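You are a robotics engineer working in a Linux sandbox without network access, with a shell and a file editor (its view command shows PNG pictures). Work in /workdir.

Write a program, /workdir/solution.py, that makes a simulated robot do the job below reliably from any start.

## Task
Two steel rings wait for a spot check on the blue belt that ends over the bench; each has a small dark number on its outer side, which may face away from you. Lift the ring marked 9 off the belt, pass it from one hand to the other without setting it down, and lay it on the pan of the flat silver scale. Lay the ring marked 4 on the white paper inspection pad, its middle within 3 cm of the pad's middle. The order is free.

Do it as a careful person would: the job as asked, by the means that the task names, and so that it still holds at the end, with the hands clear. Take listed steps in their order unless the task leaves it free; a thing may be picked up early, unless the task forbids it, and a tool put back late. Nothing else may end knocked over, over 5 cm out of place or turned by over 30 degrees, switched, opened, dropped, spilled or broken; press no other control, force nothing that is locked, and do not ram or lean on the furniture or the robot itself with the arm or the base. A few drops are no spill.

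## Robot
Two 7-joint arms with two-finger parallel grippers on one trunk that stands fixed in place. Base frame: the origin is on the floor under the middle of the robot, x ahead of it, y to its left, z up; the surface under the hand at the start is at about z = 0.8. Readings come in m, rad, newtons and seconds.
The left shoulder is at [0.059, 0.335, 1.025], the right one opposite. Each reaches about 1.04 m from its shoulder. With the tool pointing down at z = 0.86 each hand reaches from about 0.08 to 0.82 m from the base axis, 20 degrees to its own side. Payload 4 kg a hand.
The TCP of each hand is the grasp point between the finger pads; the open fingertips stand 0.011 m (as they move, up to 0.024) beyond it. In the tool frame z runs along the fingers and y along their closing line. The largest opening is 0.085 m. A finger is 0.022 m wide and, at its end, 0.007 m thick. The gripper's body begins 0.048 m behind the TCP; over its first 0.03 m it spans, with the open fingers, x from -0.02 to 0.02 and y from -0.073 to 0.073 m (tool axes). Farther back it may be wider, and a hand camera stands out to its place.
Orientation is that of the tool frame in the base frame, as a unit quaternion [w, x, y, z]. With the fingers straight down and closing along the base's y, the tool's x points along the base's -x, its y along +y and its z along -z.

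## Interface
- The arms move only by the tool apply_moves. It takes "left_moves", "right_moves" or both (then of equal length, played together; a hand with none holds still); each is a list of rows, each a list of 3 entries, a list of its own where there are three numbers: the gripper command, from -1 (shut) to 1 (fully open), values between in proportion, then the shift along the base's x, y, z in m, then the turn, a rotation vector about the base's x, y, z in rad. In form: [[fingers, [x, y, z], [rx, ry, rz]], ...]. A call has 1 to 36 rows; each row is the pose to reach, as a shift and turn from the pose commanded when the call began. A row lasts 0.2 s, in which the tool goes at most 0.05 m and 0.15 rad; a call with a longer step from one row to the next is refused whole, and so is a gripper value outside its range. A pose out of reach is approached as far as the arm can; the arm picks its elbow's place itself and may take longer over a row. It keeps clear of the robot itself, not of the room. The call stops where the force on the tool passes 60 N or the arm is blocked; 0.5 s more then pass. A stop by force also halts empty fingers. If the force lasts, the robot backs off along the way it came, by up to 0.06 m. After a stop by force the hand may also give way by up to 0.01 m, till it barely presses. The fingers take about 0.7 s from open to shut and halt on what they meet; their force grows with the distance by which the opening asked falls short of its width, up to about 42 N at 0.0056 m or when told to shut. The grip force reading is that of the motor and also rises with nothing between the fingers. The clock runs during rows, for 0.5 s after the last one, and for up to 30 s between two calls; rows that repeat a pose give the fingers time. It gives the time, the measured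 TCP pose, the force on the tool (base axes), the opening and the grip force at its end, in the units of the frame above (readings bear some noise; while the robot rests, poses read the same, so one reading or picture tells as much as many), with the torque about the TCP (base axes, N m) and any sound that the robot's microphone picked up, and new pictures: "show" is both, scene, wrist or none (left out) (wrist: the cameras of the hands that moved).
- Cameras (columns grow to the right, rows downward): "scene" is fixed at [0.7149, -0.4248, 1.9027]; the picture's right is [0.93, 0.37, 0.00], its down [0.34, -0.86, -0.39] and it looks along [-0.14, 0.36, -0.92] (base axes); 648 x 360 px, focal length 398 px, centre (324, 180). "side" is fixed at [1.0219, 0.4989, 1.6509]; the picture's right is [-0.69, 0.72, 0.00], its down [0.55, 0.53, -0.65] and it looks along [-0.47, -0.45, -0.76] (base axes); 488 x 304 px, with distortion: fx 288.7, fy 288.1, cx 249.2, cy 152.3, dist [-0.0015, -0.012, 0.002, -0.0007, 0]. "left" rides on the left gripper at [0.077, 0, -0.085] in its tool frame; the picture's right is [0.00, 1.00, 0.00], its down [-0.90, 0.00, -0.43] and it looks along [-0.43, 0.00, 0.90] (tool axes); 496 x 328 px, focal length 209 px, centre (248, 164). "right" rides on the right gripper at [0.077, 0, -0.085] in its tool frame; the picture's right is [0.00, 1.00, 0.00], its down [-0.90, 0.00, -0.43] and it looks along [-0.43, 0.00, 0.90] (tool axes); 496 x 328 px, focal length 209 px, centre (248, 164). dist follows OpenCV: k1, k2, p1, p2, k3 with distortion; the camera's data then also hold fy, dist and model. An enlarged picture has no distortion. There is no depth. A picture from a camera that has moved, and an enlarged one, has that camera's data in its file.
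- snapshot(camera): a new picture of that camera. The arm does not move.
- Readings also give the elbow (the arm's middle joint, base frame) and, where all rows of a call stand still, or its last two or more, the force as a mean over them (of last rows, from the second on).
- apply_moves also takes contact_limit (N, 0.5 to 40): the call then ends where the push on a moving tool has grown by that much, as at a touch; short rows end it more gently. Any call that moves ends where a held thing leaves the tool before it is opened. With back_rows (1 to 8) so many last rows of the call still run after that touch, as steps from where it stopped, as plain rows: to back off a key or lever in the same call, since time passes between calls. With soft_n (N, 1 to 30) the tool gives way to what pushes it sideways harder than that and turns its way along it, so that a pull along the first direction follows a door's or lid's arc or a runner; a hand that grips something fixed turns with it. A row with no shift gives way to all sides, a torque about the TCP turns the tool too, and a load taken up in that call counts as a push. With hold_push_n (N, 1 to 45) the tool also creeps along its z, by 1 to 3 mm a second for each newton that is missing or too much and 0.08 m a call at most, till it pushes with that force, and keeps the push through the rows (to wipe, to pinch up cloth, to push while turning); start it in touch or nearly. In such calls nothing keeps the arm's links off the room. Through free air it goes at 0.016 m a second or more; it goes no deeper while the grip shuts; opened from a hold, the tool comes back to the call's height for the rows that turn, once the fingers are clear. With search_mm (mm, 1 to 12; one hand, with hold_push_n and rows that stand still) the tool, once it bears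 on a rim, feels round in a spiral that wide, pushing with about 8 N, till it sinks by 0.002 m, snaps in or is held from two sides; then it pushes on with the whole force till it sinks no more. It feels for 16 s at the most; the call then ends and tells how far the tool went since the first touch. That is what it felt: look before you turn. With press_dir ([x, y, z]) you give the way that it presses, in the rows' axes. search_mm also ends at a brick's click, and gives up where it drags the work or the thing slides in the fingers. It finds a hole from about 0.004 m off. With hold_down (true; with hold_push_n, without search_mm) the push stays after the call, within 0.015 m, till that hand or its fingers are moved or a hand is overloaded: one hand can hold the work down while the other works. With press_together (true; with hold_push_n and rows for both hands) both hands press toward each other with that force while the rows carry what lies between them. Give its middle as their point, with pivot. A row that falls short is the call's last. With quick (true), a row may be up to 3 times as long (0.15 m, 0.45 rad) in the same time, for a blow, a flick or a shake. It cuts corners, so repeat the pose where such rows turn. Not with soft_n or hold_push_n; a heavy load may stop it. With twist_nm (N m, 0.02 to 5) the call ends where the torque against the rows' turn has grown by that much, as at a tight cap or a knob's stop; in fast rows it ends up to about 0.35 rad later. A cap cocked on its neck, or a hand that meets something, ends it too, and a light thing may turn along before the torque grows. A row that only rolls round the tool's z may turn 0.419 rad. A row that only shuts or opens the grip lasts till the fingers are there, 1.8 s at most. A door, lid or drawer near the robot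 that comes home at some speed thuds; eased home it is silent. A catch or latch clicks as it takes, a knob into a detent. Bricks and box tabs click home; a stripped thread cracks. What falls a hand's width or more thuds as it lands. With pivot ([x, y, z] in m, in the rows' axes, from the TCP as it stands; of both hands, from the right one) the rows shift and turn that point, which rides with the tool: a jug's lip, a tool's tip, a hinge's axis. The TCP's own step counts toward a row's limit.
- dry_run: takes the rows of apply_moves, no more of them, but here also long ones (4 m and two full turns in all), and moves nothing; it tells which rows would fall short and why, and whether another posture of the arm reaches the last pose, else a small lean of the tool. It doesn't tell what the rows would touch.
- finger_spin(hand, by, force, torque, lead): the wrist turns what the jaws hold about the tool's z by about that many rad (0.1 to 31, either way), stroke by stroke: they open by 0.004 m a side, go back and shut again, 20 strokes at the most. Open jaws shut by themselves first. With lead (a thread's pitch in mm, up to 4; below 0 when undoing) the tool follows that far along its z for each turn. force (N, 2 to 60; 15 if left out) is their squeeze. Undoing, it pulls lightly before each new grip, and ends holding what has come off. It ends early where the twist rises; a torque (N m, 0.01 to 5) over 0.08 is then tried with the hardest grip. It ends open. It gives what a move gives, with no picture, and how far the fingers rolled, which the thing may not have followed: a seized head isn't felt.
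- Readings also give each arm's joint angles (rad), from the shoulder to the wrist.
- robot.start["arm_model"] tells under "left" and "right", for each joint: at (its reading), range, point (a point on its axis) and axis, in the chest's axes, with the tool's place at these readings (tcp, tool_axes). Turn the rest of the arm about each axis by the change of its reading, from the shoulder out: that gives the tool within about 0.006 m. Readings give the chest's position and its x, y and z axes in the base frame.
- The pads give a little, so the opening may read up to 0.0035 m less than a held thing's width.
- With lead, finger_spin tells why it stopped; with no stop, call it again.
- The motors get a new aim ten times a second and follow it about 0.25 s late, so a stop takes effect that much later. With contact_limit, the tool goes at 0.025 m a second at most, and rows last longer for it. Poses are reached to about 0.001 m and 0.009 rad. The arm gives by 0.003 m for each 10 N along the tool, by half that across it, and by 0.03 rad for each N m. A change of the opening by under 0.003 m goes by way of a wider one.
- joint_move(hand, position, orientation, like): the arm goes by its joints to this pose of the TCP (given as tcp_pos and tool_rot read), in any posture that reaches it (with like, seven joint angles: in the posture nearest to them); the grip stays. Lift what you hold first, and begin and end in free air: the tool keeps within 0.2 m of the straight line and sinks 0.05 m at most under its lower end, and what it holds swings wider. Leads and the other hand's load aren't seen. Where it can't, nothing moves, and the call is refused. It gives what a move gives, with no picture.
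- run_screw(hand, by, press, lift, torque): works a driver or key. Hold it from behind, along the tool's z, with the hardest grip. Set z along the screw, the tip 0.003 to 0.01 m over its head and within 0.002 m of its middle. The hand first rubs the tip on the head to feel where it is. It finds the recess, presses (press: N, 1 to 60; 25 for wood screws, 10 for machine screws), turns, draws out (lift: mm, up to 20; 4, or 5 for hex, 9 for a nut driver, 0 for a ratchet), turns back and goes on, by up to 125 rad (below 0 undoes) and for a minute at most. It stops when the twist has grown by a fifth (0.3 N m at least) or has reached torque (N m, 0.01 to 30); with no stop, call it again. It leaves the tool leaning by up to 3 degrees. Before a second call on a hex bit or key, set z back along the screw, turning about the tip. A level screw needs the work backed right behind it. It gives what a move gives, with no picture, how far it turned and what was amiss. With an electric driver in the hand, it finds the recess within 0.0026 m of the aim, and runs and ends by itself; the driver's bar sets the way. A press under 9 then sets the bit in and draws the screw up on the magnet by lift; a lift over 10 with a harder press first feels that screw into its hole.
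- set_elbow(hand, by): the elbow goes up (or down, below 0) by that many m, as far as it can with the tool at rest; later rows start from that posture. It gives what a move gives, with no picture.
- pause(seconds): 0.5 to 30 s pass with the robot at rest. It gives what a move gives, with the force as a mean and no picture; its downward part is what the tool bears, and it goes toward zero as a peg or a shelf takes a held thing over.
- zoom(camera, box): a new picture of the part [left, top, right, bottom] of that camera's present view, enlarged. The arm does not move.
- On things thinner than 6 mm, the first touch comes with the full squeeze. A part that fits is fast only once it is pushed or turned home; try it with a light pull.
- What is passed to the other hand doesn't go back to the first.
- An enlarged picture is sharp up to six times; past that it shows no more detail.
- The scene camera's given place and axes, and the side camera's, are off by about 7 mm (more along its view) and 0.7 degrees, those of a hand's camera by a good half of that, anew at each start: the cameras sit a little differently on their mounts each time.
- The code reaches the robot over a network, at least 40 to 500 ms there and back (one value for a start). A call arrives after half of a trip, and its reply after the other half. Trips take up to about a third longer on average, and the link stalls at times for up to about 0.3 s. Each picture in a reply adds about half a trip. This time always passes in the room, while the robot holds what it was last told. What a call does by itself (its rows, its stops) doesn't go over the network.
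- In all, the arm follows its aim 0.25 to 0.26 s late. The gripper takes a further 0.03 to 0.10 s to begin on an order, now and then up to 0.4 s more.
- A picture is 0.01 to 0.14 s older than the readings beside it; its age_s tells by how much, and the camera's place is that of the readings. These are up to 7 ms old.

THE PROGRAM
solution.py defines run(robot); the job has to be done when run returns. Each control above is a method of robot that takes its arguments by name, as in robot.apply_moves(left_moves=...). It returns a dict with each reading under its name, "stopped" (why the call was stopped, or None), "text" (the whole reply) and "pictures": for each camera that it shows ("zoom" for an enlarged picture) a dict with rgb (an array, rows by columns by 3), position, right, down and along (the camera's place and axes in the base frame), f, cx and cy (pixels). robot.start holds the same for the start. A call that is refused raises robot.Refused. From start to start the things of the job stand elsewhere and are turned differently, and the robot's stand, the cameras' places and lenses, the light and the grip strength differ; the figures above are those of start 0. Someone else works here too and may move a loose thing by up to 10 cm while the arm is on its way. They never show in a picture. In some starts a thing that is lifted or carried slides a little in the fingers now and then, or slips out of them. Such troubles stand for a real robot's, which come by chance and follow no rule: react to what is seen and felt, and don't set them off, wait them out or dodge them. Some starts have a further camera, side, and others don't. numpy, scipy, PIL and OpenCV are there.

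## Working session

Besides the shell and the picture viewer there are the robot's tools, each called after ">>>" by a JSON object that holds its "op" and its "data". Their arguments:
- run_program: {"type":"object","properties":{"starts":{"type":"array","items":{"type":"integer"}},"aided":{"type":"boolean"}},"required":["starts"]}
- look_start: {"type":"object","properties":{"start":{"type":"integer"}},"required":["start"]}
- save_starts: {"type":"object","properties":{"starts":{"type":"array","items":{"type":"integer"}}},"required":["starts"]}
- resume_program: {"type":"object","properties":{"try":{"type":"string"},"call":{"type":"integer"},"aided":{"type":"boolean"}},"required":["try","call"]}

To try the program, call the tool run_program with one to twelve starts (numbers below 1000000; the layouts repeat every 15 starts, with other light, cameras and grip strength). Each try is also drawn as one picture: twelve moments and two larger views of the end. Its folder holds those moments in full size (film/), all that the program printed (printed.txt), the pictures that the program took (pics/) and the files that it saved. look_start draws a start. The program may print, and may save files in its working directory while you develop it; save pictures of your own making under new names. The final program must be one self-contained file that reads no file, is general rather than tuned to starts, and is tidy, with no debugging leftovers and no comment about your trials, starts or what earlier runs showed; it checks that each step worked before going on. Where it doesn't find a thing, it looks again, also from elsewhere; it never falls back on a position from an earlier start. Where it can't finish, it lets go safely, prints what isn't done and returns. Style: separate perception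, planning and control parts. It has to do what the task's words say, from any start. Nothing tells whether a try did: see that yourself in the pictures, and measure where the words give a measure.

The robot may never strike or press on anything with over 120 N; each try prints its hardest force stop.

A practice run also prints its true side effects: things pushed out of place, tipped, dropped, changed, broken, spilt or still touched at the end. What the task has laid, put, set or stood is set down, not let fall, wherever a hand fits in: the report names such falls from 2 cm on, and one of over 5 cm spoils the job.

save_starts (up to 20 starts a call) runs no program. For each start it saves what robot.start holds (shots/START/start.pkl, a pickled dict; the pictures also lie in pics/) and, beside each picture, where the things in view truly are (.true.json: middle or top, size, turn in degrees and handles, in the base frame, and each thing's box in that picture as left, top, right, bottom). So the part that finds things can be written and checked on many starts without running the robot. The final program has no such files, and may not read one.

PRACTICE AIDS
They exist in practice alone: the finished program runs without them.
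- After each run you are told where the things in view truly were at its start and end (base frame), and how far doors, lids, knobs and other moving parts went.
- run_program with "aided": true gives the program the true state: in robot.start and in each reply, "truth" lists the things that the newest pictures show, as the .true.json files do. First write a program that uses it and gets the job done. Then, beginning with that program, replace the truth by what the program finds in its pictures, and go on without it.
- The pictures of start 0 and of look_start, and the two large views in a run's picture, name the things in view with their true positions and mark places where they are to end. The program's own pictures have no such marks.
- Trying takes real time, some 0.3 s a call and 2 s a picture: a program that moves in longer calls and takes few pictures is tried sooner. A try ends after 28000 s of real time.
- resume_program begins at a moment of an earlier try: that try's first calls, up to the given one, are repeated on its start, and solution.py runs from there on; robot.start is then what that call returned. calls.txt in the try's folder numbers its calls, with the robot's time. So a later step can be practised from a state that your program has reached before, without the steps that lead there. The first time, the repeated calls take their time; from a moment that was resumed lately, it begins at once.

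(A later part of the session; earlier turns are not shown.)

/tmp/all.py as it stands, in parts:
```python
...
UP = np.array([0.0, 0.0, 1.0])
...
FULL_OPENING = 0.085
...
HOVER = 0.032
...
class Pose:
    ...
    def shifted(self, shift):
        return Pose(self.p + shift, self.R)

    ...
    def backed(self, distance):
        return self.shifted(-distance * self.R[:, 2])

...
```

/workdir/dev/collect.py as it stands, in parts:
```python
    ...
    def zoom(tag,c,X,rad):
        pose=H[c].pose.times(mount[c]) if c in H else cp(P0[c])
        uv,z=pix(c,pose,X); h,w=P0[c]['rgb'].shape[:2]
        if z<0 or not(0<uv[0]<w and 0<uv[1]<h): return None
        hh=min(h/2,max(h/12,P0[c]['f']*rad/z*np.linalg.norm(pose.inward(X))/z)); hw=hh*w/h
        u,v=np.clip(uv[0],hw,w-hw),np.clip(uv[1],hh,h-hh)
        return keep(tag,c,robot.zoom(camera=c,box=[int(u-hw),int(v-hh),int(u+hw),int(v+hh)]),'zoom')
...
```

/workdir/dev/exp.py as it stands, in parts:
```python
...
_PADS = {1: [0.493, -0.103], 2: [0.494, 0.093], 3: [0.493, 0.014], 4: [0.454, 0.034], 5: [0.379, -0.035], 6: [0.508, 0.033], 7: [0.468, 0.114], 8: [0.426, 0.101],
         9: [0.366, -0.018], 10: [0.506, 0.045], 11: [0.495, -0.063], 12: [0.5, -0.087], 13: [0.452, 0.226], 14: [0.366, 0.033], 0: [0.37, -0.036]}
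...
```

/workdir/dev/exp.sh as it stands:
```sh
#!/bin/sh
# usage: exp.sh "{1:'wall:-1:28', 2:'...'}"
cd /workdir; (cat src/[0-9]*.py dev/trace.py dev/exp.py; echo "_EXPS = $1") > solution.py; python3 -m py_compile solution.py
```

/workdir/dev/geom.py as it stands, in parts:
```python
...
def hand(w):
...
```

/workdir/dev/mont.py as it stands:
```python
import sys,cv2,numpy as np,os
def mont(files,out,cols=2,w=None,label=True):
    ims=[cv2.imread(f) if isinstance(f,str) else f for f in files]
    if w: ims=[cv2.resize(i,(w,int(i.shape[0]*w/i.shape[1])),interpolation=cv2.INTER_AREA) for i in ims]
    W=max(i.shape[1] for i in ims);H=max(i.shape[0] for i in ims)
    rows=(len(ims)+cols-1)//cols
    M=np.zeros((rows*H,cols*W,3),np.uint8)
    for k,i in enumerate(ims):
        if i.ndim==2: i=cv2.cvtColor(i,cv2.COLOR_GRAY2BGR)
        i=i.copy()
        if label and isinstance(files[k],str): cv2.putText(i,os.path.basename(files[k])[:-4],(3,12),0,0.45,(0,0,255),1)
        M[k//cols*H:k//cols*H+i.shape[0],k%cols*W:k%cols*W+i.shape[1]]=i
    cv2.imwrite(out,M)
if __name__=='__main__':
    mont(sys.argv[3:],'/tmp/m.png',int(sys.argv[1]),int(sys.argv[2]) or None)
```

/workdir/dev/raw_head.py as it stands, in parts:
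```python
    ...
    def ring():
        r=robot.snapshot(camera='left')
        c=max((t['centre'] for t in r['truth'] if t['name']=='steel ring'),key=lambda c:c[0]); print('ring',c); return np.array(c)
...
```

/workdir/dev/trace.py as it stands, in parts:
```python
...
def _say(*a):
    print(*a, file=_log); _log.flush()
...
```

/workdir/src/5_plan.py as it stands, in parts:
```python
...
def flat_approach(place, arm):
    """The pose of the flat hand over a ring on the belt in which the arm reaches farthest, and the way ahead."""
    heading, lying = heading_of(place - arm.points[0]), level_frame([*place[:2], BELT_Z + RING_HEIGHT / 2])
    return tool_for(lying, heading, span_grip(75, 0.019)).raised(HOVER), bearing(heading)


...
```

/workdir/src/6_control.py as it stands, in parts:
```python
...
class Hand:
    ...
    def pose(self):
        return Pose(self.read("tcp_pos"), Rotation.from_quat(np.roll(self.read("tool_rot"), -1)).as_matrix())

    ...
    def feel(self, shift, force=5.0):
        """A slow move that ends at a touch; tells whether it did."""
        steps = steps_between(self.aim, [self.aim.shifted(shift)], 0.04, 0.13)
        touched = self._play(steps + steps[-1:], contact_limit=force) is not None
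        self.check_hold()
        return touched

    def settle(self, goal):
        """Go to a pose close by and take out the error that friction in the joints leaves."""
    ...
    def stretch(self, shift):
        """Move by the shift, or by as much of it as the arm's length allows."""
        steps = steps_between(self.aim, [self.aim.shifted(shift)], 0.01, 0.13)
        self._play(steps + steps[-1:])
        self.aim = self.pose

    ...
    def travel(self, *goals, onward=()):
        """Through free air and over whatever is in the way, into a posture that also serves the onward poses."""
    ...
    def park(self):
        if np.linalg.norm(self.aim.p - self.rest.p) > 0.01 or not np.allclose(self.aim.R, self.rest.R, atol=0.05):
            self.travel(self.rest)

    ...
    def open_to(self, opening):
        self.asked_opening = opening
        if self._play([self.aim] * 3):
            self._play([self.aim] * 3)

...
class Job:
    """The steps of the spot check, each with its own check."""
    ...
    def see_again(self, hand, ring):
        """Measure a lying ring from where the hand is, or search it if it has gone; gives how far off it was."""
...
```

>>> {"op": "resume_program", "data": {"try": "025_start99", "call": 49, "aided": false}}

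```text
start 99: the program ran to its end; ended at 250 s after 73 calls; force stops 0; side effects: none; picture: runs/030_start99/film.png
truly, at the start (base frame, m): steel ring middle [1.018, 0.356, 0.893], turned -127.0 degrees; bench scale pan top [0.408, -0.27, 0.818], turned -90.0 degrees; steel ring middle [0.846, 0.338, 0.893], turned -99.0 degrees; inspection pad middle [0.366, -0.018, 0.804], turned 34.0 degrees; height gauge lever middle [0.648, -0.143, 0.938], turned to -0.0 degrees (shut 0.0, open 60.0); bench scale middle [0.39, -0.27, 0.809], turned -90.0 degrees; gauge platen middle [0.65, -0.1, 0.838], slid to -0.0 (shut 0.0, open 0.055); height gauge middle [0.67, -0.1, 0.905], turned -90.0 degrees; bench scale tare button middle [0.304, -0.325, 0.819], slid to -0.0 (shut 0.0, open 0.002); rubber stamp middle [0.67, -0.245, 0.839], turned -90.0 degrees; height gauge zero button middle [0.735, -0.055, 0.839], slid to -0.0 (shut 0.0, open 0.004); gauge start button middle [0.775, -0.245, 0.864], slid to -0.0 (shut 0.0, open 0.004); tool drawer middle [0.403, -0.28, 0.687], slid to 0.0 (shut 0.0, open 0.36); nail brush middle [0.7, -0.36, 0.817], turned -88.0 degrees; mastering button middle [0.775, -0.3, 0.864], slid to -0.0 (shut 0.0, open 0.004)
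truly, at the end (base frame, m): steel ring middle [0.408, -0.272, 0.831], turned -176.0 degrees; bench scale pan top [0.408, -0.27, 0.818], turned -90.0 degrees; steel ring middle [0.368, -0.017, 0.822], turned -178.0 degrees; inspection pad middle [0.366, -0.018, 0.804], turned 34.0 degrees; bench scale tare button middle [0.304, -0.325, 0.819], slid to -0.0 (shut 0.0, open 0.002); bench scale middle [0.39, -0.27, 0.809], turned -90.0 degrees; height gauge lever middle [0.648, -0.143, 0.938], turned to -0.0 degrees (shut 0.0, open 60.0); air valve middle [0.592, -0.6, 0.86], turned to 0.0 degrees (shut 0.0, open 90.0); rubber stamp middle [0.67, -0.245, 0.839], turned -90.0 degrees; nail brush middle [0.7, -0.36, 0.817], turned -88.0 degrees; sponge middle [0.675, -0.485, 0.816]; belt speed dial middle [0.775, -0.415, 0.87], turned to 60.0 degrees (shut 0.0, open 120.0); reset button middle [0.775, -0.355, 0.864], slid to -0.0 (shut 0.0, open 0.004)
truly, parts that move: height gauge lever turns from 0 (shut) to 60 (open) degrees: -0 at the start, -0 to -0 on the way, -0 at the end; gauge platen slides from 0 (shut) to 55 (open) mm: -0 at the start, -0 to -0 on the way, -0 at the end; bench scale tare button slides from 0 (shut) to 2 (open) mm: -0 at the start, -0 to -0 on the way, -0 at the end; height gauge zero button slides from 0 (shut) to 4 (open) mm: -0 at the start, -0 to -0 on the way, -0 at the end; gauge start button slides from 0 (shut) to 4 (open) mm: -0 at the start, -0 to -0 on the way, -0 at the end; tool drawer slides from 0 (shut) to 360 (open) mm: 0 at the start, 0 to 0 on the way, 0 at the end; mastering button slides from 0 (shut) to 4 (open) mm: -0 at the start, -0 to -0 on the way, -0 at the end; ramp roller turns from 0 (shut) to 360 (open)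 degrees: 0 at the start, 0 to 0 on the way, 0 at the end
{9}
```

```bash
cd /workdir && sed -n '/>> pick/,/>> hand_over/p' runs/030_start99/trace.txt | cut -c1-220
```

```text
>> pick  left ring9@P[1.018 0.356 0.893]lean0.0h0
  L t110.8 rows3  [0.604 0.352 1.24 ] h0 t36 err [-0.1  0.6  0.2] q [ 0.3  0.1  0.4  1.3 -0.1  1.1  0.1] el1.44 w0.0855 F [ 0.3  0.  -0.1]  
    taking_grip P[-0.004  0.     0.007]lean127.0h0 -> [130,P[-0.006 -0.033  0.018]lean152.0h0] (0.0s)
    choose_grip  left ring9@P[1.018 0.356 0.893]lean0.0h0 -> [0.000,P[-0.004  0.     0.007]lean127.0h0,[P[0.659 0.343 0.937]lean127.0h-21,P[0.452 0.346 0.937]lean127.0h-70,P[0.412 0.144 0.865]lean127.0h-80]] (0.4s)
  L t117.3 rows24  [1.014 0.356 0.932] h0 t53 err [-1.   0.6  0.4] q [ 0.   1.2  0.3  0.5 -0.5  0.5  0.2] el1.16 w0.0855 F [-0.6 -0.4 -0.1]  
    fit_ring  P[1.018 0.356 0.893]lean0.0h0 0.020 -> None (0.1s)
>> search_ring  left ring9@P[1.018 0.356 0.893]lean0.0h0
  L t121.0 rows9  [0.932 0.359 1.046] h0 t45 err [0.4 0.3 1.1] q [ 0.1  0.9  0.4  0.7 -0.5  0.8  0.2] el1.27 w0.0855 F [-0.3 -0.2 -0.1]  
    fit_ring  P[1.104 0.336 0.893]lean0.0h0 0.015 -> P[1.103 0.336 0.894]lean0.4h0 (0.1s)
>> draw_nearer  left ring9@P[1.103 0.336 0.894]lean0.4h0
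  L t125.5 rows9  [1.04  0.336 0.96 ] h0 t75 err [0.1 2.5 1.2] q [-0.1  1.2 -0.3  0.8 -0.4 -0.2  0.6] el1.16 w0.0855 F [0.2 0.  0.9]  
    fit_ring  P[1.103 0.336 0.894]lean0.4h0 0.020 -> P[1.103 0.336 0.893]lean0.3h0 (0.1s)
  L t128.0 rows4  [1.068 0.336 0.945] h0 t75 err [-0.7  1.9  0.7] q [-0.   1.3 -0.1  0.5 -0.5 -0.   0.6] el1.12 w0.0855 F [ 0.2 -0.3 -0.2]  
  L t129.4 rows2  [1.067 0.338 0.946] h0 t75 err [-0.2  1.3  0.4] q [-0.   1.3 -0.1  0.5 -0.5 -0.1  0.6] el1.12 w0.0855 F [-0.1 -0.5 -0.9]  
  L t130.8 rows2  [1.068 0.337 0.945] h0 t75 err [0.2 1.1 0.3] q [-0.   1.3 -0.1  0.5 -0.5 -0.1  0.6] el1.12 w0.0855 F [-0.1  0.3  0. ]  
  L t132.7 rows5  [1.098 0.337 0.945] h0 t75 err [ 3.8  1.6 -0.8] q [ 0.   1.5  0.6  0.  -0.6  0.3  0. ] el1.03 w0.0855 F [-0.2  0.5  0.1]  
  L t135.1 rows2 feel [1.094 0.336 0.913] h0 t75 err [ 1.  -0.4 -0.3] q [ 0.   1.6  0.6  0.1 -0.6  0.2  0.1] el1.02 w0.0855 F [0.2 0.4 0.7]  
  L t137.6 rows3  [1.094 0.336 0.913] h0 t75 err [ 1.1 -0.2 -0.2] q [ 0.   1.6  0.6  0.1 -0.6  0.2  0.1] el1.02 w0.0799 F [-0.8 -0.3  0. ]  
  L t143.6 rows20  [0.981 0.336 0.913] h0 t75 err [-0.5 -0.5  1.9] q [-0.3  1.2 -0.6  1.1 -0.2 -0.5  0.8] el1.17 w0.0793 F [ 0.1 -0.1  0.6]  
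  L t146.1 rows3  [0.981 0.336 0.913] h0 t75 err [-0.6  0.2  0.8] q [-0.3  1.2 -0.6  1.1 -0.2 -0.5  0.8] el1.17 w0.0852 F [-0.1  0.   0. ]  
  L t147.9 rows4  [0.981 0.336 0.945] h0 t75 err [ 0.9 -0.5  0.8] q [-0.2  1.2 -0.6  1.1 -0.3 -0.4  0.8] el1.19 w0.0852 F [-0.3  0.1  1. ]  
    taking_grip P[-0.004  0.     0.007]lean127.0h0 -> [130,P[-0.006 -0.033  0.018]lean152.0h0] (0.0s)
    choose_grip  left ring9@P[0.99  0.336 0.893]lean0.3h0 -> [0.000,P[-0.004  0.     0.007]lean127.0h0,[P[0.659 0.343 0.937]lean127.0h-21,P[0.452 0.346 0.937]lean127.0h-70,P[0.412 0.144 0.865]lean127.0h-80]] (0.3s)
  L t151.0 rows7  [0.986 0.336 0.932] h-0 t53 err [-0.1  0.4  0.4] q [ 0.1  1.1  0.3  0.8 -0.6  0.4  0.4] el1.21 w0.0852 F [ 0.  -0.9  0.4]  
    fit_ring  P[0.99  0.336 0.893]lean0.3h0 0.020 -> P[0.997 0.336 0.893]lean0.8h0 (0.1s)
    taking_grip P[-0.004  0.     0.007]lean127.0h0 -> [130,P[-0.006 -0.033  0.018]lean152.0h0] (0.0s)
    choose_grip  left ring9@P[0.997 0.336 0.893]lean0.8h0 -> [0.000,P[-0.004  0.     0.007]lean127.0h0,[P[0.659 0.343 0.937]lean127.0h-21,P[0.452 0.346 0.937]lean127.0h-70,P[0.412 0.144 0.865]lean127.0h-80]] (0.4s)
  L t154.2 rows4  [0.992 0.336 0.932] h-0 t54 err [0.1 0.3 1.7] q [ 0.1  1.1  0.3  0.7 -0.6  0.4  0.4] el1.20 w0.0852 F [-0.2 -0.7  0.1]  
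    fit_ring  P[0.997 0.336 0.893]lean0.8h0 0.020 -> P[0.997 0.337 0.892]lean0.4h0 (0.1s)
  L t156.4 rows2  [0.993 0.337 0.931] h-0 t53 err [0.7 0.3 0.8] q [ 0.1  1.1  0.3  0.7 -0.6  0.4  0.4] el1.19 w0.0852 F [ 0.3 -0.3  0.2]  
  L t157.8 rows2  [0.993 0.337 0.932] h-0 t53 err [0.4 0.2 1.2] q [ 0.1  1.1  0.4  0.7 -0.6  0.4  0.4] el1.20 w0.0852 F [0.6 0.  0.2]  
  L t160.2 rows2 feel [0.994 0.337 0.9  ] h-0 t53 err [-0.1  0.2  1.1] q [ 0.1  1.2  0.3  0.7 -0.6  0.3  0.4] el1.18 w0.0852 F [-0.1  0.2 -0.1]  
  L t161.9 rows3  [0.994 0.337 0.9  ] h-0 t53 err [-0.2  0.6  0.7] q [ 0.1  1.2  0.3  0.7 -0.6  0.3  0.4] el1.18 w0.0795 F [ 1.1 -1.   1.8]  
  L t164.9 rows10  [0.944 0.337 0.935] h-0 t53 err [ 0.4 -0.7  0.7] q [ 0.1  1.   0.2  1.  -0.6  0.2  0.5] el1.25 w0.0795 F [-0.4  0.  -4.2]  
>> hand_over  ring9@P[0.947 0.338 0.927]lean0.3h0
```

```bash
cd /workdir; cat >> dev/exp.py <<'E'
_run2 = run
def run(robot):
    pads = [t for t in robot.start['truth'] if t['name'] == 'inspection pad']
    k = min(_PADS, key=lambda k: np.linalg.norm(np.array(pads[0]['centre'][:2]) - _PADS[k]))
    for e in _EXPS[k].split():
        e = e.split(':')
        if e[0] == 'far':
            d0 = Job.deliver
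            def dv(job, ring, e=e, todo=[True]):
                if ring.number == 9 and todo[0]:
                    todo[0] = False; hand = job.left
                    hand.open_to(FULL_OPENING)
                    for _ in range(3):
                        hand.travel(flat_approach(ring.pose.p, hand.model)[0].backed(0.06))
                        if job.see_again(hand, ring) < 0.005: break
                    over, ahead = flat_approach(ring.pose.p, hand.model)
                    hand.settle(over.shifted(-0.006 * ahead)); hand.feel(-HOVER * UP); hand.open_to(0.072)
                    hand.stretch(np.array([float(e[1]), float(e[2]), ring.pose.p[2]]) - ring.pose.p)
                    hand.open_to(FULL_OPENING); hand.stretch(HOVER * UP - 0.02 * ahead); hand.park()
                    _say('EXP ring put far')
                d0(job, ring)
            Job.deliver = dv
    _run2(robot)
E
dev/exp.sh "{9:'far:1.108:0.358', 12:'far:1.085:0.272', 4:'far:1.055:0.308', 0:'far:1.04:0.222'}"
```

```text
(no output)
```

>>> {"op": "run_program", "data": {"starts": [9,12,4,0], "aided": true}}

```text
start 9: the program ran to its end; ended at 214 s after 127 calls; force stops 0; side effects: none; picture: runs/031_start9/film.png
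truly, at the start (base frame, m): steel ring middle [1.018, 0.356, 0.893], turned -127.0 degrees; bench scale pan top [0.408, -0.27, 0.818], turned -90.0 degrees; steel ring middle [0.846, 0.338, 0.893], turned -99.0 degrees; inspection pad middle [0.366, -0.018, 0.804], turned 34.0 degrees; height gauge lever middle [0.648, -0.143, 0.938], turned to -0.0 degrees (shut 0.0, open 60.0); gauge platen middle [0.65, -0.1, 0.838], slid to -0.0 (shut 0.0, open 0.055); height gauge middle [0.67, -0.1, 0.905], turned -90.0 degrees; bench scale middle [0.39, -0.27, 0.809], turned -90.0 degrees; rubber stamp middle [0.67, -0.245, 0.839], turned -90.0 degrees; height gauge zero button middle [0.735, -0.055, 0.839], slid to -0.0 (shut 0.0, open 0.004); bench scale tare button middle [0.304, -0.325, 0.819], slid to -0.0 (shut 0.0, open 0.002); gauge start button middle [0.775, -0.245, 0.864], slid to -0.0 (shut 0.0, open 0.004); tool drawer middle [0.403, -0.28, 0.687], slid to 0.0 (shut 0.0, open 0.36); mastering button middle [0.775, -0.3, 0.864], slid to -0.0 (shut 0.0, open 0.004); nail brush middle [0.7, -0.36, 0.817], turned -88.0 degrees
truly, at the end (base frame, m): steel ring middle [0.408, -0.267, 0.831], turned 173.0 degrees; bench scale pan top [0.408, -0.27, 0.818], turned -90.0 degrees; steel ring middle [0.366, -0.02, 0.822], turned -178.0 degrees; inspection pad middle [0.366, -0.018, 0.804], turned 34.0 degrees; bench scale tare button middle [0.304, -0.325, 0.819], slid to -0.0 (shut 0.0, open 0.002); bench scale middle [0.39, -0.27, 0.809], turned -90.0 degrees; height gauge lever middle [0.648, -0.143, 0.938], turned to -0.0 degrees (shut 0.0, open 60.0); air valve middle [0.592, -0.6, 0.86], turned to 0.0 degrees (shut 0.0, open 90.0); rubber stamp middle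 [0.67, -0.245, 0.839], turned -90.0 degrees; nail brush middle [0.7, -0.36, 0.817], turned -88.0 degrees; sponge middle [0.675, -0.485, 0.816]; belt speed dial middle [0.775, -0.415, 0.87], turned to 60.0 degrees (shut 0.0, open 120.0); reset button middle [0.775, -0.355, 0.864], slid to -0.0 (shut 0.0, open 0.004)
truly, parts that move: height gauge lever turns from 0 (shut) to 60 (open) degrees: -0 at the start, -0 to -0 on the way, -0 at the end; gauge platen slides from 0 (shut) to 55 (open) mm: -0 at the start, -0 to -0 on the way, -0 at the end; height gauge zero button slides from 0 (shut) to 4 (open) mm: -0 at the start, -0 to -0 on the way, -0 at the end; bench scale tare button slides from 0 (shut) to 2 (open) mm: -0 at the start, -0 to -0 on the way, -0 at the end; gauge start button slides from 0 (shut) to 4 (open) mm: -0 at the start, -0 to -0 on the way, -0 at the end; tool drawer slides from 0 (shut) to 360 (open) mm: 0 at the start, 0 to 0 on the way, 0 at the end; mastering button slides from 0 (shut) to 4 (open) mm: -0 at the start, -0 to -0 on the way, -0 at the end; air valve turns from 0 (shut) to 90 (open) degrees: 0 at the start, 0 to 0 on the way, 0 at the end
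EXP far:1.108:0.358
Ring 9 was passed from hand to hand and laid on the scale.
Ring 4 was laid on the inspection pad.

start 12: the program ran to its end; ended at 216 s after 127 calls; force stops 0; side effects: none; picture: runs/031_start12/film.png
truly, at the start (base frame, m): steel ring middle [0.985, 0.273, 0.893], turned -158.0 degrees; bench scale pan top [0.408, -0.32, 0.818], turned -90.0 degrees; steel ring middle [0.702, 0.315, 0.893], turned -105.0 degrees; inspection pad middle [0.5, -0.087, 0.804], turned 106.0 degrees; height gauge lever middle [0.648, -0.193, 0.938], turned to -0.0 degrees (shut 0.0, open 60.0); bench scale middle [0.39, -0.32, 0.809], turned -90.0 degrees; gauge platen middle [0.65, -0.15, 0.838], slid to -0.0 (shut 0.0, open 0.055); height gauge middle [0.67, -0.15, 0.905], turned -90.0 degrees; bench scale tare button middle [0.304, -0.375, 0.819], slid to -0.0 (shut 0.0, open 0.002)
truly, at the end (base frame, m): steel ring middle [0.408, -0.32, 0.831], turned 155.0 degrees; bench scale pan top [0.408, -0.32, 0.818], turned -90.0 degrees; steel ring middle [0.5, -0.091, 0.822], turned 175.0 degrees; inspection pad middle [0.5, -0.087, 0.804], turned 106.0 degrees; bench scale middle [0.39, -0.32, 0.809], turned -90.0 degrees; bench scale tare button middle [0.304, -0.375, 0.819], slid to -0.0 (shut 0.0, open 0.002); height gauge lever middle [0.648, -0.193, 0.938], turned to -0.0 degrees (shut 0.0, open 60.0); rubber stamp middle [0.67, -0.295, 0.839], turned -90.0 degrees; nail brush middle [0.7, -0.41, 0.817], turned -88.0 degrees; air valve middle [0.592, -0.65, 0.86], turned to 0.0 degrees (shut 0.0, open 90.0); gauge platen middle [0.65, -0.15, 0.838], slid to -0.0 (shut 0.0, open 0.055); height gauge middle [0.67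, -0.15, 0.905], turned -90.0 degrees; sponge middle [0.675, -0.535, 0.816]
truly, parts that move: height gauge lever turns from 0 (shut) to 60 (open) degrees: -0 at the start, -0 to -0 on the way, -0 at the end; gauge platen slides from 0 (shut) to 55 (open) mm: -0 at the start, -0 to -0 on the way, -0 at the end; bench scale tare button slides from 0 (shut) to 2 (open) mm: -0 at the start, -0 to -0 on the way, -0 at the end; air valve turns from 0 (shut) to 90 (open) degrees: 0 at the start, 0 to 0 on the way, 0 at the end; mastering button slides from 0 (shut) to 4 (open) mm: -0 at the start, -0 to -0 on the way, -0 at the end; ramp roller turns from 0 (shut) to 360 (open) degrees: 0 at the start, 0 to 0 on the way, 0 at the end; ramp roller turns from 0 (shut) to 360 (open) degrees: 0 at the start, 0 to 0 on the way, 0 at the end; ramp roller turns from 0 (shut) to 360 (open) degrees: 0 at the start, 0 to 0 on the way, 0 at the end
EXP far:1.085:0.272
Ring 9: the left hand did not arrive: it fell short.
Ring 9 was passed from hand to hand and laid on the scale.
Ring 4 was laid on the inspection pad.

start 4: the program ran to its end; ended at 237 s after 125 calls; force stops 0; side effects: none; picture: runs/031_start4/film.png
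truly, at the start (base frame, m): steel ring middle [0.959, 0.276, 0.893], turned 24.0 degrees; bench scale pan top [0.408, -0.32, 0.818], turned -90.0 degrees; steel ring middle [0.574, 0.306, 0.893], turned -135.0 degrees; inspection pad middle [0.454, 0.034, 0.804], turned 167.0 degrees; height gauge lever middle [0.648, -0.193, 0.938], turned to -0.0 degrees (shut 0.0, open 60.0); gauge platen middle [0.65, -0.15, 0.838], slid to -0.0 (shut 0.0, open 0.055); height gauge middle [0.67, -0.15, 0.905], turned -90.0 degrees; bench scale middle [0.39, -0.32, 0.809], turned -90.0 degrees; height gauge zero button middle [0.735, -0.105, 0.839], slid to -0.0 (shut 0.0, open 0.004); rubber stamp middle [0.67, -0.295, 0.839], turned -90.0 degrees; bench scale tare button middle [0.304, -0.375, 0.819], slid to -0.0 (shut 0.0, open 0.002)
truly, at the end (base frame, m): steel ring middle [0.408, -0.322, 0.831], turned -37.0 degrees; bench scale pan top [0.408, -0.32, 0.818], turned -90.0 degrees; steel ring middle [0.453, 0.033, 0.822], turned 165.0 degrees; inspection pad middle [0.454, 0.034, 0.804], turned 167.0 degrees; bench scale middle [0.39, -0.32, 0.809], turned -90.0 degrees; bench scale tare button middle [0.304, -0.375, 0.819], slid to -0.0 (shut 0.0, open 0.002); height gauge lever middle [0.648, -0.193, 0.938], turned to -0.0 degrees (shut 0.0, open 60.0); rubber stamp middle [0.67, -0.295, 0.839], turned -90.0 degrees; nail brush middle [0.7, -0.41, 0.817], turned -88.0 degrees; air valve middle [0.592, -0.65, 0.86], turned to 0.0 degrees (shut 0.0, open 90.0); gauge platen middle [0.65, -0.15, 0.838], slid to -0.0 (shut 0.0, open 0.055); height gauge middle [0.67, -0.15, 0.905], turned -90.0 degrees; sponge middle [0.675, -0.535, 0.816]; mastering button middle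 [0.775, -0.35, 0.864], slid to -0.0 (shut 0.0, open 0.004)
truly, parts that move: height gauge lever turns from 0 (shut) to 60 (open) degrees: -0 at the start, -0 to -0 on the way, -0 at the end; gauge platen slides from 0 (shut) to 55 (open) mm: -0 at the start, -0 to -0 on the way, -0 at the end; height gauge zero button slides from 0 (shut) to 4 (open) mm: -0 at the start, -0 to -0 on the way, -0 at the end; bench scale tare button slides from 0 (shut) to 2 (open) mm: -0 at the start, -0 to -0 on the way, -0 at the end; air valve turns from 0 (shut) to 90 (open) degrees: 0 at the start, 0 to 0 on the way, 0 at the end; mastering button slides from 0 (shut) to 4 (open) mm: -0 at the start, -0 to -0 on the way, -0 at the end; ramp roller turns from 0 (shut) to 360 (open) degrees: 0 at the start, 0 to 0 on the way, 0 at the end; ramp roller turns from 0 (shut) to 360 (open) degrees: 0 at the start, 0 to 0 on the way, 0 at the end
EXP far:1.055:0.308
Ring 9 was passed from hand to hand and laid on the scale.
Ring 4 was laid on the inspection pad.

start 0: the program ran to its end; ended at 223 s after 125 calls; force stops 0; side effects: none; picture: runs/031_start0/film.png
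truly, at the start (base frame, m): steel ring middle [0.928, 0.261, 0.893], turned -81.0 degrees; bench scale pan top [0.458, -0.37, 0.818], turned -90.0 degrees; steel ring middle [0.781, 0.258, 0.893], turned 109.0 degrees; inspection pad middle [0.37, -0.036, 0.804], turned -40.0 degrees; height gauge lever middle [0.698, -0.243, 0.938], turned to -0.0 degrees (shut 0.0, open 60.0)
truly, at the end (base frame, m): steel ring middle [0.458, -0.371, 0.831], turned -141.0 degrees; bench scale pan top [0.458, -0.37, 0.818], turned -90.0 degrees; steel ring middle [0.37, -0.033, 0.822], turned 25.0 degrees; inspection pad middle [0.37, -0.036, 0.804], turned -40.0 degrees; bench scale middle [0.44, -0.37, 0.809], turned -90.0 degrees; bench scale tare button middle [0.354, -0.425, 0.819], slid to -0.0 (shut 0.0, open 0.002); height gauge lever middle [0.698, -0.243, 0.938], turned to -0.0 degrees (shut 0.0, open 60.0); rubber stamp middle [0.72, -0.345, 0.839], turned -90.0 degrees; gauge platen middle [0.7, -0.2, 0.838], slid to -0.0 (shut 0.0, open 0.055)
truly, parts that move: height gauge lever turns from 0 (shut) to 60 (open) degrees: -0 at the start, -0 to -0 on the way, -0 at the end; bench scale tare button slides from 0 (shut) to 2 (open) mm: -0 at the start, -0 to -0 on the way, -0 at the end; gauge platen slides from 0 (shut) to 55 (open) mm: -0 at the start, -0 to -0 on the way, -0 at the end; ramp roller turns from 0 (shut) to 360 (open) degrees: 0 at the start, 0 to 0 on the way, 0 at the end; ramp roller turns from 0 (shut) to 360 (open) degrees: 0 at the start, 0 to 0 on the way, 0 at the end; ramp roller turns from 0 (shut) to 360 (open) degrees: 0 at the start, 0 to 0 on the way, 0 at the end; ramp roller turns from 0 (shut) to 360 (open) degrees: 0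 at the start, 0 to 0 on the way, 0 at the end; ramp roller turns from 0 (shut) to 360 (open) degrees: 0 at the start, 0 to 0 on the way, 0 at the end
EXP far:1.04:0.222
Ring 9 was passed from hand to hand and laid on the scale.
Ring 4 was laid on the inspection pad.
```

```bash
cd /workdir && for d in runs/031_*; do echo "== $d"; sed -n '/EXP ring put far/,/>> hand_over/p' $d/trace.txt | sed -n '/draw_nearer/,/choose_grip/p' | grep -v taking_grip | cut -c1-190; done
```

```text
== runs/031_start0
>> draw_nearer  left ring9@P[1.04  0.225 0.893]lean0.4h-0
  L t111.9 rows10  [0.978 0.231 0.96 ] h-6 t75 err [1.6 0.8 0.7] q [-0.   1.1 -0.3  1.1 -0.2 -0.4  0.4] el1.22 w0.0853 F [-0.3  0.1 -0.1]  
    fit_ring  P[1.04  0.225 0.893]lean0.4h-0 0.020 -> P[1.04  0.224 0.893]lean0.3h-0 (0.1s)
  L t113.8 rows4  [1.006 0.227 0.945] h-6 t75 err [1.4 0.4 0.6] q [ 0.   1.2 -0.2  1.  -0.2 -0.3  0.4] el1.19 w0.0853 F [-0.1 -0.8  0.3]  
  L t114.9 rows2  [1.007 0.228 0.945] h-6 t75 err [ 1.  -0.2  0.3] q [ 0.   1.2 -0.2  1.  -0.2 -0.3  0.4] el1.19 w0.0853 F [-0.2  0.   0. ]  
  L t116.0 rows2  [1.007 0.227 0.945] h-6 t75 err [0.4 0.  1.3] q [ 0.   1.2 -0.2  1.  -0.2 -0.3  0.4] el1.19 w0.0853 F [-0.1  0.4 -0.6]  
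  L t117.1 rows2  [1.006 0.227 0.946] h-6 t75 err [ 1.1 -0.3  0.7] q [ 0.   1.2 -0.2  1.  -0.2 -0.3  0.4] el1.19 w0.0853 F [-1.1 -0.1  0.5]  
  L t118.6 rows4  [1.036 0.224 0.946] h-6 t75 err [ 0.5 -0.5  0.4] q [ 0.   1.3 -0.2  0.8 -0.2 -0.2  0.4] el1.16 w0.0853 F [-0.8 -0.1  0.3]  
  L t120.8 rows2 feel [1.036 0.225 0.913] h-6 t75 err [-0.1  0.7 -1.1] q [ 0.   1.3 -0.2  0.8 -0.2 -0.2  0.4] el1.14 w0.0853 F [ 1.  -0.6  0.4]  
  L t122.8 rows3  [1.036 0.225 0.913] h-6 t75 err [-0.1  0.9 -1.4] q [ 0.   1.3 -0.2  0.8 -0.2 -0.2  0.4] el1.14 w0.0793 F [-0.2 -0.2 -0.2]  
  L t125.7 rows11  [0.979 0.225 0.913] h-6 t75 err [-1.   0.9 -1.3] q [-0.   1.2 -0.3  1.1 -0.1 -0.5  0.4] el1.19 w0.0793 F [ 2.  -0.9  2.2]  
  L t127.2 rows3  [0.979 0.225 0.913] h-6 t75 err [-0.9  0.7 -0.3] q [-0.   1.2 -0.3  1.1 -0.1 -0.5  0.4] el1.19 w0.0854 F [-0.9  0.5 -0.2]  
  L t128.7 rows4  [0.979 0.225 0.945] h-6 t75 err [-0.9  0.3 -0.1] q [-0.   1.1 -0.3  1.1 -0.2 -0.4  0.4] el1.21 w0.0854 F [-0.5  0.   0.1]  
    choose_grip  left ring9@P[0.984 0.224 0.893]lean0.3h-0 -> [0.000,P[-0.004  0.     0.007]lean127.0h0,[P[0.707 0.244 0.937]lean127.0h-21,P[0.5   0.247 0.937]lean127.0h-70,P[0.46  0.084 0.8
== runs/031_start12
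>> draw_nearer  left ring9@P[1.083 0.272 0.894]lean0.4h0
  L t104.5 rows9  [1.02  0.276 0.96 ] h-3 t75 err [ 1.7 -1.7 -0.9] q [-0.1  1.2 -0.5  0.9 -0.4 -0.3  0.9] el1.17 w0.0853 F [-0.4 -0.4 -0.2]  
    fit_ring  P[1.083 0.272 0.894]lean0.4h0 0.020 -> P[1.083 0.272 0.893]lean0.5h0 (0.1s)
  L t106.2 rows4  [1.048 0.274 0.945] h-3 t75 err [ 0.1 -1.6 -1.2] q [-0.1  1.3 -0.4  0.7 -0.5 -0.2  0.9] el1.14 w0.0853 F [ 0.4  0.8 -0.4]  
  L t107.2 rows2  [1.048 0.273 0.944] h-3 t75 err [ 0.4 -1.2 -0.7] q [-0.1  1.3 -0.4  0.7 -0.5 -0.2  0.9] el1.14 w0.0853 F [-0.3  0.6  0.9]  
  L t108.2 rows2  [1.049 0.273 0.944] h-3 t75 err [ 0.7 -0.8 -0.5] q [-0.1  1.3 -0.4  0.7 -0.5 -0.2  0.9] el1.14 w0.0853 F [ 0.4 -0.1  0.6]  
  L t110.5 rows5  [1.079 0.272 0.944] h-3 t75 err [-0.1 -1.1 -0.6] q [ 0.1  1.4  0.1  0.4 -0.9  0.   0.7] el1.10 w0.0853 F [-0.4 -0.4 -0.2]  
  L t113.4 rows2 feel [1.079 0.273 0.913] h-3 t75 err [-0.3 -0.3  0.6] q [ 0.1  1.5 -0.   0.4 -0.8 -0.   0.8] el1.08 w0.0853 F [1.  0.4 0.2]  
  L t114.8 rows3  [1.079 0.273 0.913] h-3 t75 err [-0.3 -0.3  0.5] q [ 0.1  1.5 -0.   0.4 -0.8 -0.   0.8] el1.08 w0.0796 F [-0.6  0.   0.4]  
  L t119.7 rows17  [0.984 0.273 0.913] h-3 t75 err [ 0.  -0.2 -4.7] q [-0.2  1.3 -0.7  1.1 -0.3 -0.5  0.8] el1.15 w0.0796 F [-0.3 -1.2  5.8]  
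  L t122.4 rows3  [0.984 0.273 0.913] h-3 t75 err [-1.1 -0.5 -9.7] q [-0.2  1.3 -0.7  1.1 -0.3 -0.5  0.9] el1.16 w0.0851 F [-0.1  0.2  0.2] it fell short 
  L t123.6 rows3  [0.985 0.273 0.923] h-3 t75 err [0.1 0.2 0.5] q [-0.2  1.3 -0.7  1.1 -0.3 -0.5  0.9] el1.16 w0.0851 F [-0.9 -0.5  0.3]  
  L t125.0 rows4  [0.985 0.273 0.955] h-4 t75 err [ 0.8  0.  10.1] q [-0.2  1.2 -0.6  1.1 -0.3 -0.5  0.9] el1.18 w0.0851 F [0.1 0.1 0.1] it fell short 
>> back_off 
  L t126.2 rows3  [0.984 0.273 0.944] h-4 t75 err [ 0.  -0.2  0.1] q [-0.2  1.2 -0.6  1.1 -0.3 -0.5  0.9] el1.18 w0.0851 F [-0.4 -0.2  0.1]  
  L t127.6 rows4  [0.975 0.274 0.987] h-4 t75 err [-0.3 -0.7 -0.9] q [-0.2  1.1 -0.6  1.1 -0.4 -0.4  0.9] el1.22 w0.0851 F [ 0.4 -0.2 -0.4]  
>> pick  left ring9@P[0.988 0.272 0.893]lean0.5h0
  L t128.8 rows3  [0.975 0.274 0.987] h-4 t75 err [-0.4 -0.6 -0.9] q [-0.2  1.1 -0.6  1.1 -0.4 -0.4  0.9] el1.22 w0.0851 F [ 0.9  0.4 -0.5]  
    choose_grip  left ring9@P[0.988 0.272 0.893]lean0.5h0 -> [-10.000,P[-0.004  0.     0.007]lean127.0h0,[P[0.659 0.291 0.937]lean127.0h-21,P[0.452 0.293 0.937]lean127.0h-70,P[0.412 0.084 0.
== runs/031_start4
>> draw_nearer  left ring9@P[1.055 0.307 0.893]lean0.4h-0
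  L t114.2 rows9  [0.992 0.309 0.96 ] h-1 t75 err [ 2.2 -0.1 -0.9] q [ 0.   1.1 -0.   1.1 -0.  -0.3  0.1] el1.22 w0.0853 F [ 0.1  0.2 -0.1]  
    fit_ring  P[1.055 0.307 0.893]lean0.4h-0 0.020 -> P[1.055 0.308 0.893]lean0.4h-0 (0.1s)
  L t116.4 rows4  [1.02  0.309 0.945] h-1 t75 err [ 1.3  0.  -1. ] q [ 0.   1.2 -0.   0.9 -0.  -0.3  0.1] el1.18 w0.0853 F [ 0.2 -0.5  0. ]  
  L t117.6 rows2  [1.022 0.309 0.944] h-1 t75 err [ 0.8 -0.6 -0.2] q [ 0.   1.2 -0.   0.9 -0.  -0.3  0.1] el1.18 w0.0853 F [-1.4 -0.2 -0.9]  
  L t118.7 rows2  [1.021 0.308 0.945] h-1 t75 err [ 1.  -0.4 -0.1] q [ 0.   1.2 -0.   0.9 -0.  -0.3  0.1] el1.18 w0.0853 F [ 0.9 -0.5  0.2]  
  L t120.5 rows5  [1.051 0.307 0.945] h-1 t75 err [ 1.3 -0.3 -0.6] q [ 0.   1.3 -0.   0.7 -0.  -0.1  0.1] el1.15 w0.0853 F [-0.4 -0.3  0.5]  
  L t122.8 rows2 feel [1.05  0.308 0.913] h-1 t75 err [ 1.2 -0.4  2.1] q [ 0.   1.3 -0.   0.7 -0.  -0.2  0.1] el1.13 w0.0853 F [ 0.4  0.1 -1. ]  
  L t124.9 rows3  [1.05  0.308 0.913] h-1 t75 err [ 1.2 -0.5  1.6] q [ 0.   1.3 -0.   0.7 -0.  -0.2  0.1] el1.13 w0.0796 F [-0.5  0.2  0.1]  
  L t128.8 rows12  [0.984 0.308 0.913] h-1 t75 err [-0.3  0.7  1.6] q [ 0.   1.2 -0.   1.1 -0.  -0.4  0.1] el1.19 w0.0796 F [-0.1  0.7 -0.1]  
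  L t131.2 rows3  [0.984 0.308 0.913] h-1 t75 err [-0.6  0.7  1.3] q [ 0.   1.2 -0.   1.1 -0.  -0.4  0.1] el1.19 w0.0851 F [ 0.6 -0.4  0.1]  
  L t132.7 rows4  [0.984 0.308 0.945] h-1 t75 err [-1.   0.9 -0.2] q [ 0.   1.1 -0.   1.1 -0.  -0.4  0.1] el1.21 w0.0851 F [0.  0.1 0.5]  
    choose_grip  left ring9@P[0.99  0.308 0.893]lean0.4h-0 -> [0.000,P[-0.004  0.     0.007]lean127.0h0,[P[0.653 0.291 0.937]lean127.0h-21,P[0.446 0.293 0.937]lean127.0h-70,P[0.376 0.184 0.8
== runs/031_start9
>> draw_nearer  left ring9@P[1.103 0.36  0.892]lean0.5h0
  L t103.8 rows9  [1.04  0.358 0.96 ] h2 t75 err [0.3 0.5 1.8] q [-0.1  1.2 -0.2  0.8 -0.3 -0.2  0.4] el1.17 w0.0851 F [-0.2 -0.4 -0.3]  
    fit_ring  P[1.103 0.36  0.892]lean0.5h0 0.020 -> P[1.103 0.359 0.893]lean0.7h-0 (0.1s)
  L t105.5 rows4  [1.068 0.358 0.945] h2 t75 err [1.5 1.8 0.1] q [-0.   1.3 -0.   0.5 -0.3 -0.   0.4] el1.12 w0.0851 F [-0.2 -0.6  0. ]  
  L t106.5 rows2  [1.07  0.36  0.945] h2 t75 err [1.9 0.8 1.1] q [-0.   1.3 -0.   0.5 -0.3 -0.   0.4] el1.12 w0.0851 F [-0.2 -0.3  0.4]  
  L t107.5 rows2  [1.07  0.359 0.946] h2 t75 err [ 2.4  0.2 -0.2] q [-0.   1.3 -0.   0.5 -0.3 -0.   0.4] el1.12 w0.0851 F [ 0.2 -0.4 -0.1]  
  L t108.5 rows2  [1.071 0.358 0.945] h2 t75 err [1.4 0.1 0.7] q [-0.   1.4 -0.   0.5 -0.4 -0.   0.4] el1.12 w0.0851 F [-0.2  0.   0.4]  
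  L t109.8 rows5  [1.101 0.359 0.945] h2 t75 err [7.2 2.  0.2] q [-0.   1.5  0.4  0.1 -0.4  0.2  0. ] el1.04 w0.0851 F [ 2.1 -0.5  0.4]  
  L t111.9 rows2 feel [1.094 0.357 0.913] h2 t75 err [ 0.5 -1.4 -0.2] q [-0.   1.6  0.4  0.  -0.4  0.2  0. ] el1.01 w0.0851 F [ 0.6 -0.1  0.1]  
  L t113.8 rows3  [1.094 0.357 0.913] h2 t75 err [ 0.7 -1.6 -0.6] q [-0.   1.6  0.4  0.1 -0.4  0.2  0. ] el1.02 w0.0797 F [ 1.1  1.4 -0.6]  
  L t118.5 rows20  [0.98  0.356 0.913] h2 t75 err [ 0.9 -1.4 -0.5] q [-0.2  1.2 -0.3  1.1 -0.1 -0.5  0.4] el1.19 w0.0797 F [ 0.4 -0.5  1. ]  
  L t119.8 rows3  [0.98  0.356 0.913] h2 t75 err [ 0.9 -1.4 -0.6] q [-0.2  1.2 -0.3  1.1 -0.1 -0.5  0.4] el1.19 w0.0851 F [ 1.  -0.5  0.1]  
  L t121.2 rows4  [0.98  0.356 0.945] h2 t75 err [ 1.5 -2.4 -1.6] q [-0.2  1.1 -0.3  1.1 -0.2 -0.4  0.4] el1.21 w0.0851 F [ 0.1 -0.1  0.6]  
    choose_grip  left ring9@P[0.99  0.358 0.893]lean0.7h-0 -> [0.000,P[-0.004  0.     0.007]lean127.0h0,[P[0.653 0.34  0.937]lean127.0h-21,P[0.446 0.341 0.937]lean127.0h-70,P[0.406 0.144 0.8
```

```bash
cd /workdir && grep -E " (11[3-9]|12[0-5])\.[0-9] s" runs/031_start12/calls.txt; ls runs/031_start12/pics | head -8; cat > solution.py <<'E'
import numpy as np
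def run(robot):
    r=robot.pause(seconds=0.5); print(r['text'][:1200])
    for cam in ('scene','side'):
        try: pic=robot.snapshot(camera=cam)['pictures'][cam]
        except robot.Refused as e: print(e); continue
        for P in ([0.92,0.26,0.92],[0.7,0.28,0.95]):
            d=np.array(P)-pic['position']; z=d@pic['along']; u=pic['cx']+pic['f']*(d@pic['right'])/z; v=pic['cy']+pic['f']*(d@pic['down'])/z
            H,W=pic['rgb'].shape[:2]; w,h=W/7,H/7; u=np.clip(u,w,W-w); v=np.clip(v,h,H-h)
            robot.zoom(camera=cam,box=[int(u-w),int(v-h),int(u+w),int(v+h)])
    robot.snapshot(camera='left')
E
```

```text
71 113.4 s apply_moves
72 114.8 s apply_moves
73 119.7 s apply_moves
74 122.4 s apply_moves
75 123.6 s apply_moves
76 125.0 s apply_moves
000_left.json
000_left.png
000_right.json
000_right.png
000_scene.json
000_scene.png
000_side.json
000_side.png
```

>>> {"op": "resume_program", "data": {"try": "031_start12", "call": 75, "aided": true}}

```text
start 12: the program ran to its end; ended at 126 s after 8 calls; force stops 0; side effects: none; picture: runs/032_start12/film.png
truly, at the start (base frame, m): steel ring middle [0.985, 0.273, 0.893], turned -158.0 degrees; bench scale pan top [0.408, -0.32, 0.818], turned -90.0 degrees; steel ring middle [0.702, 0.315, 0.893], turned -105.0 degrees; inspection pad middle [0.5, -0.087, 0.804], turned 106.0 degrees; height gauge lever middle [0.648, -0.193, 0.938], turned to -0.0 degrees (shut 0.0, open 60.0); bench scale middle [0.39, -0.32, 0.809], turned -90.0 degrees; gauge platen middle [0.65, -0.15, 0.838], slid to -0.0 (shut 0.0, open 0.055); height gauge middle [0.67, -0.15, 0.905], turned -90.0 degrees; bench scale tare button middle [0.304, -0.375, 0.819], slid to -0.0 (shut 0.0, open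 0.002)
truly, at the end (base frame, m): steel ring middle [0.988, 0.273, 0.893], turned -158.0 degrees; bench scale pan top [0.408, -0.32, 0.818], turned -90.0 degrees; steel ring middle [0.5, -0.091, 0.822], turned 175.0 degrees; inspection pad middle [0.5, -0.087, 0.804], turned 106.0 degrees; ramp roller middle [1.018, 0.109, 0.85], turned to 0.0 degrees (shut 0.0, open 360.0); ramp roller middle [1.027, 0.109, 0.851], turned to 0.0 degrees (shut 0.0, open 360.0); ramp roller middle [1.036, 0.109, 0.853], turned to 0.0 degrees (shut 0.0, open 360.0); ramp roller middle [1.046, 0.109, 0.854], turned to 0.0 degrees (shut 0.0, open 360.0); ramp roller middle [1.055, 0.109, 0.856], turned to 0.0 degrees (shut 0.0, open 360.0); ramp roller middle [1.064, 0.109, 0.858], turned to 0.0 degrees (shut 0.0, open 360.0); ramp roller middle [1.073, 0.109, 0.859], turned to 0.0 degrees (shut 0.0, open 360.0); ramp roller middle [1.083, 0.109, 0.861], turned to 0.0 degrees (shut 0.0, open 360.0); ramp roller middle [1.092, 0.109, 0.862], turned to 0.0 degrees (shut 0.0, open 360.0); ramp roller middle [1.101, 0.109, 0.864], turned to 0.0 degrees (shut 0.0, open 360.0); ramp roller middle [1.11, 0.109, 0.866], turned to 0.0 degrees (shut 0.0, open 360.0); ramp roller middle [1.12, 0.109, 0.867], turned to 0.0 degrees (shut 0.0, open 360.0)
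truly, parts that move: height gauge lever turns from 0 (shut) to 60 (open) degrees: -0 at the start, -0 to -0 on the way, -0 at the end; gauge platen slides from 0 (shut) to 55 (open) mm: -0 at the start, -0 to -0 on the way, -0 at the end; bench scale tare button slides from 0 (shut) to 2 (open) mm: -0 at the start, -0 to -0 on the way, -0 at the end; air valve turns from 0 (shut) to 90 (open) degrees: 0 at the start, 0 to 0 on the way, 0 at the end; mastering button slides from 0 (shut) to 4 (open) mm: -0 at the start, -0 to -0 on the way, -0 at the end; ramp roller turns from 0 (shut) to 360 (open) degrees: 0 at the start, 0 to 0 on the way, 0 at the end; ramp roller turns from 0 (shut) to 360 (open) degrees: 0 at the start, 0 to 0 on the way, 0 at the end; ramp roller turns from 0 (shut) to 360 (open) degrees: 0 at the start, 0 to 0 on the way, 0 at the end
time: 124.7
left_tcp_pos: [0.985, 0.273, 0.9221]
left_tool_rot: [0.017, 0.791, -0.026, 0.611]
left_force: [0.2, -0.3, -0.3]
left_mean force: [-0.06, -0.01, 0.11]
left_moment: [-0.02, 0.02, -0.01]
left_width: 0.0851
left_grasp_force: 0.1
left_joint angles: [-0.209, 1.251, -0.658, 1.089, -0.267, -0.48, 0.853]
left_elbow: [0.4502, 0.4212, 1.159]
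right_tcp_pos: [0.4201, -0.3699, 1.1401]
right_tool_rot: [-0.137, 0.795, 0.557, 0.197]
right_force: [0.7, 0.4, 0.2]
right_mean force: [0.03, -0.03, 0.26]
right_moment: [-0.03, 0.01, 0.01]
right_width: 0.0854
right_grasp_force: 0.1
right_joint angles: [-0.977, 0.134, -0.534, 1.546, -0.414, 1.532, 1.695]
right_elbow: [0.0871, -0.3758, 1.4423]
chest position: [-0.0001, -0.0, 1.025]
chest axes: [[1.0, 0.0, 0.0], [0.0, 1.0, 0.0], [0.0, 0.0, 1.0]]
```

```bash
cd /workdir && ls runs/032_start12/pics/*.png; python dev/mont.py 2 640 $(ls runs/032_start12/pics/*.png | tail -7 | grep -E "zoom|left")
```

```text
runs/032_start12/pics/095_scene.png
runs/032_start12/pics/096_zoom.png
runs/032_start12/pics/097_zoom.png
runs/032_start12/pics/098_side.png
runs/032_start12/pics/099_zoom.png
runs/032_start12/pics/100_zoom.png
runs/032_start12/pics/101_left.png
```

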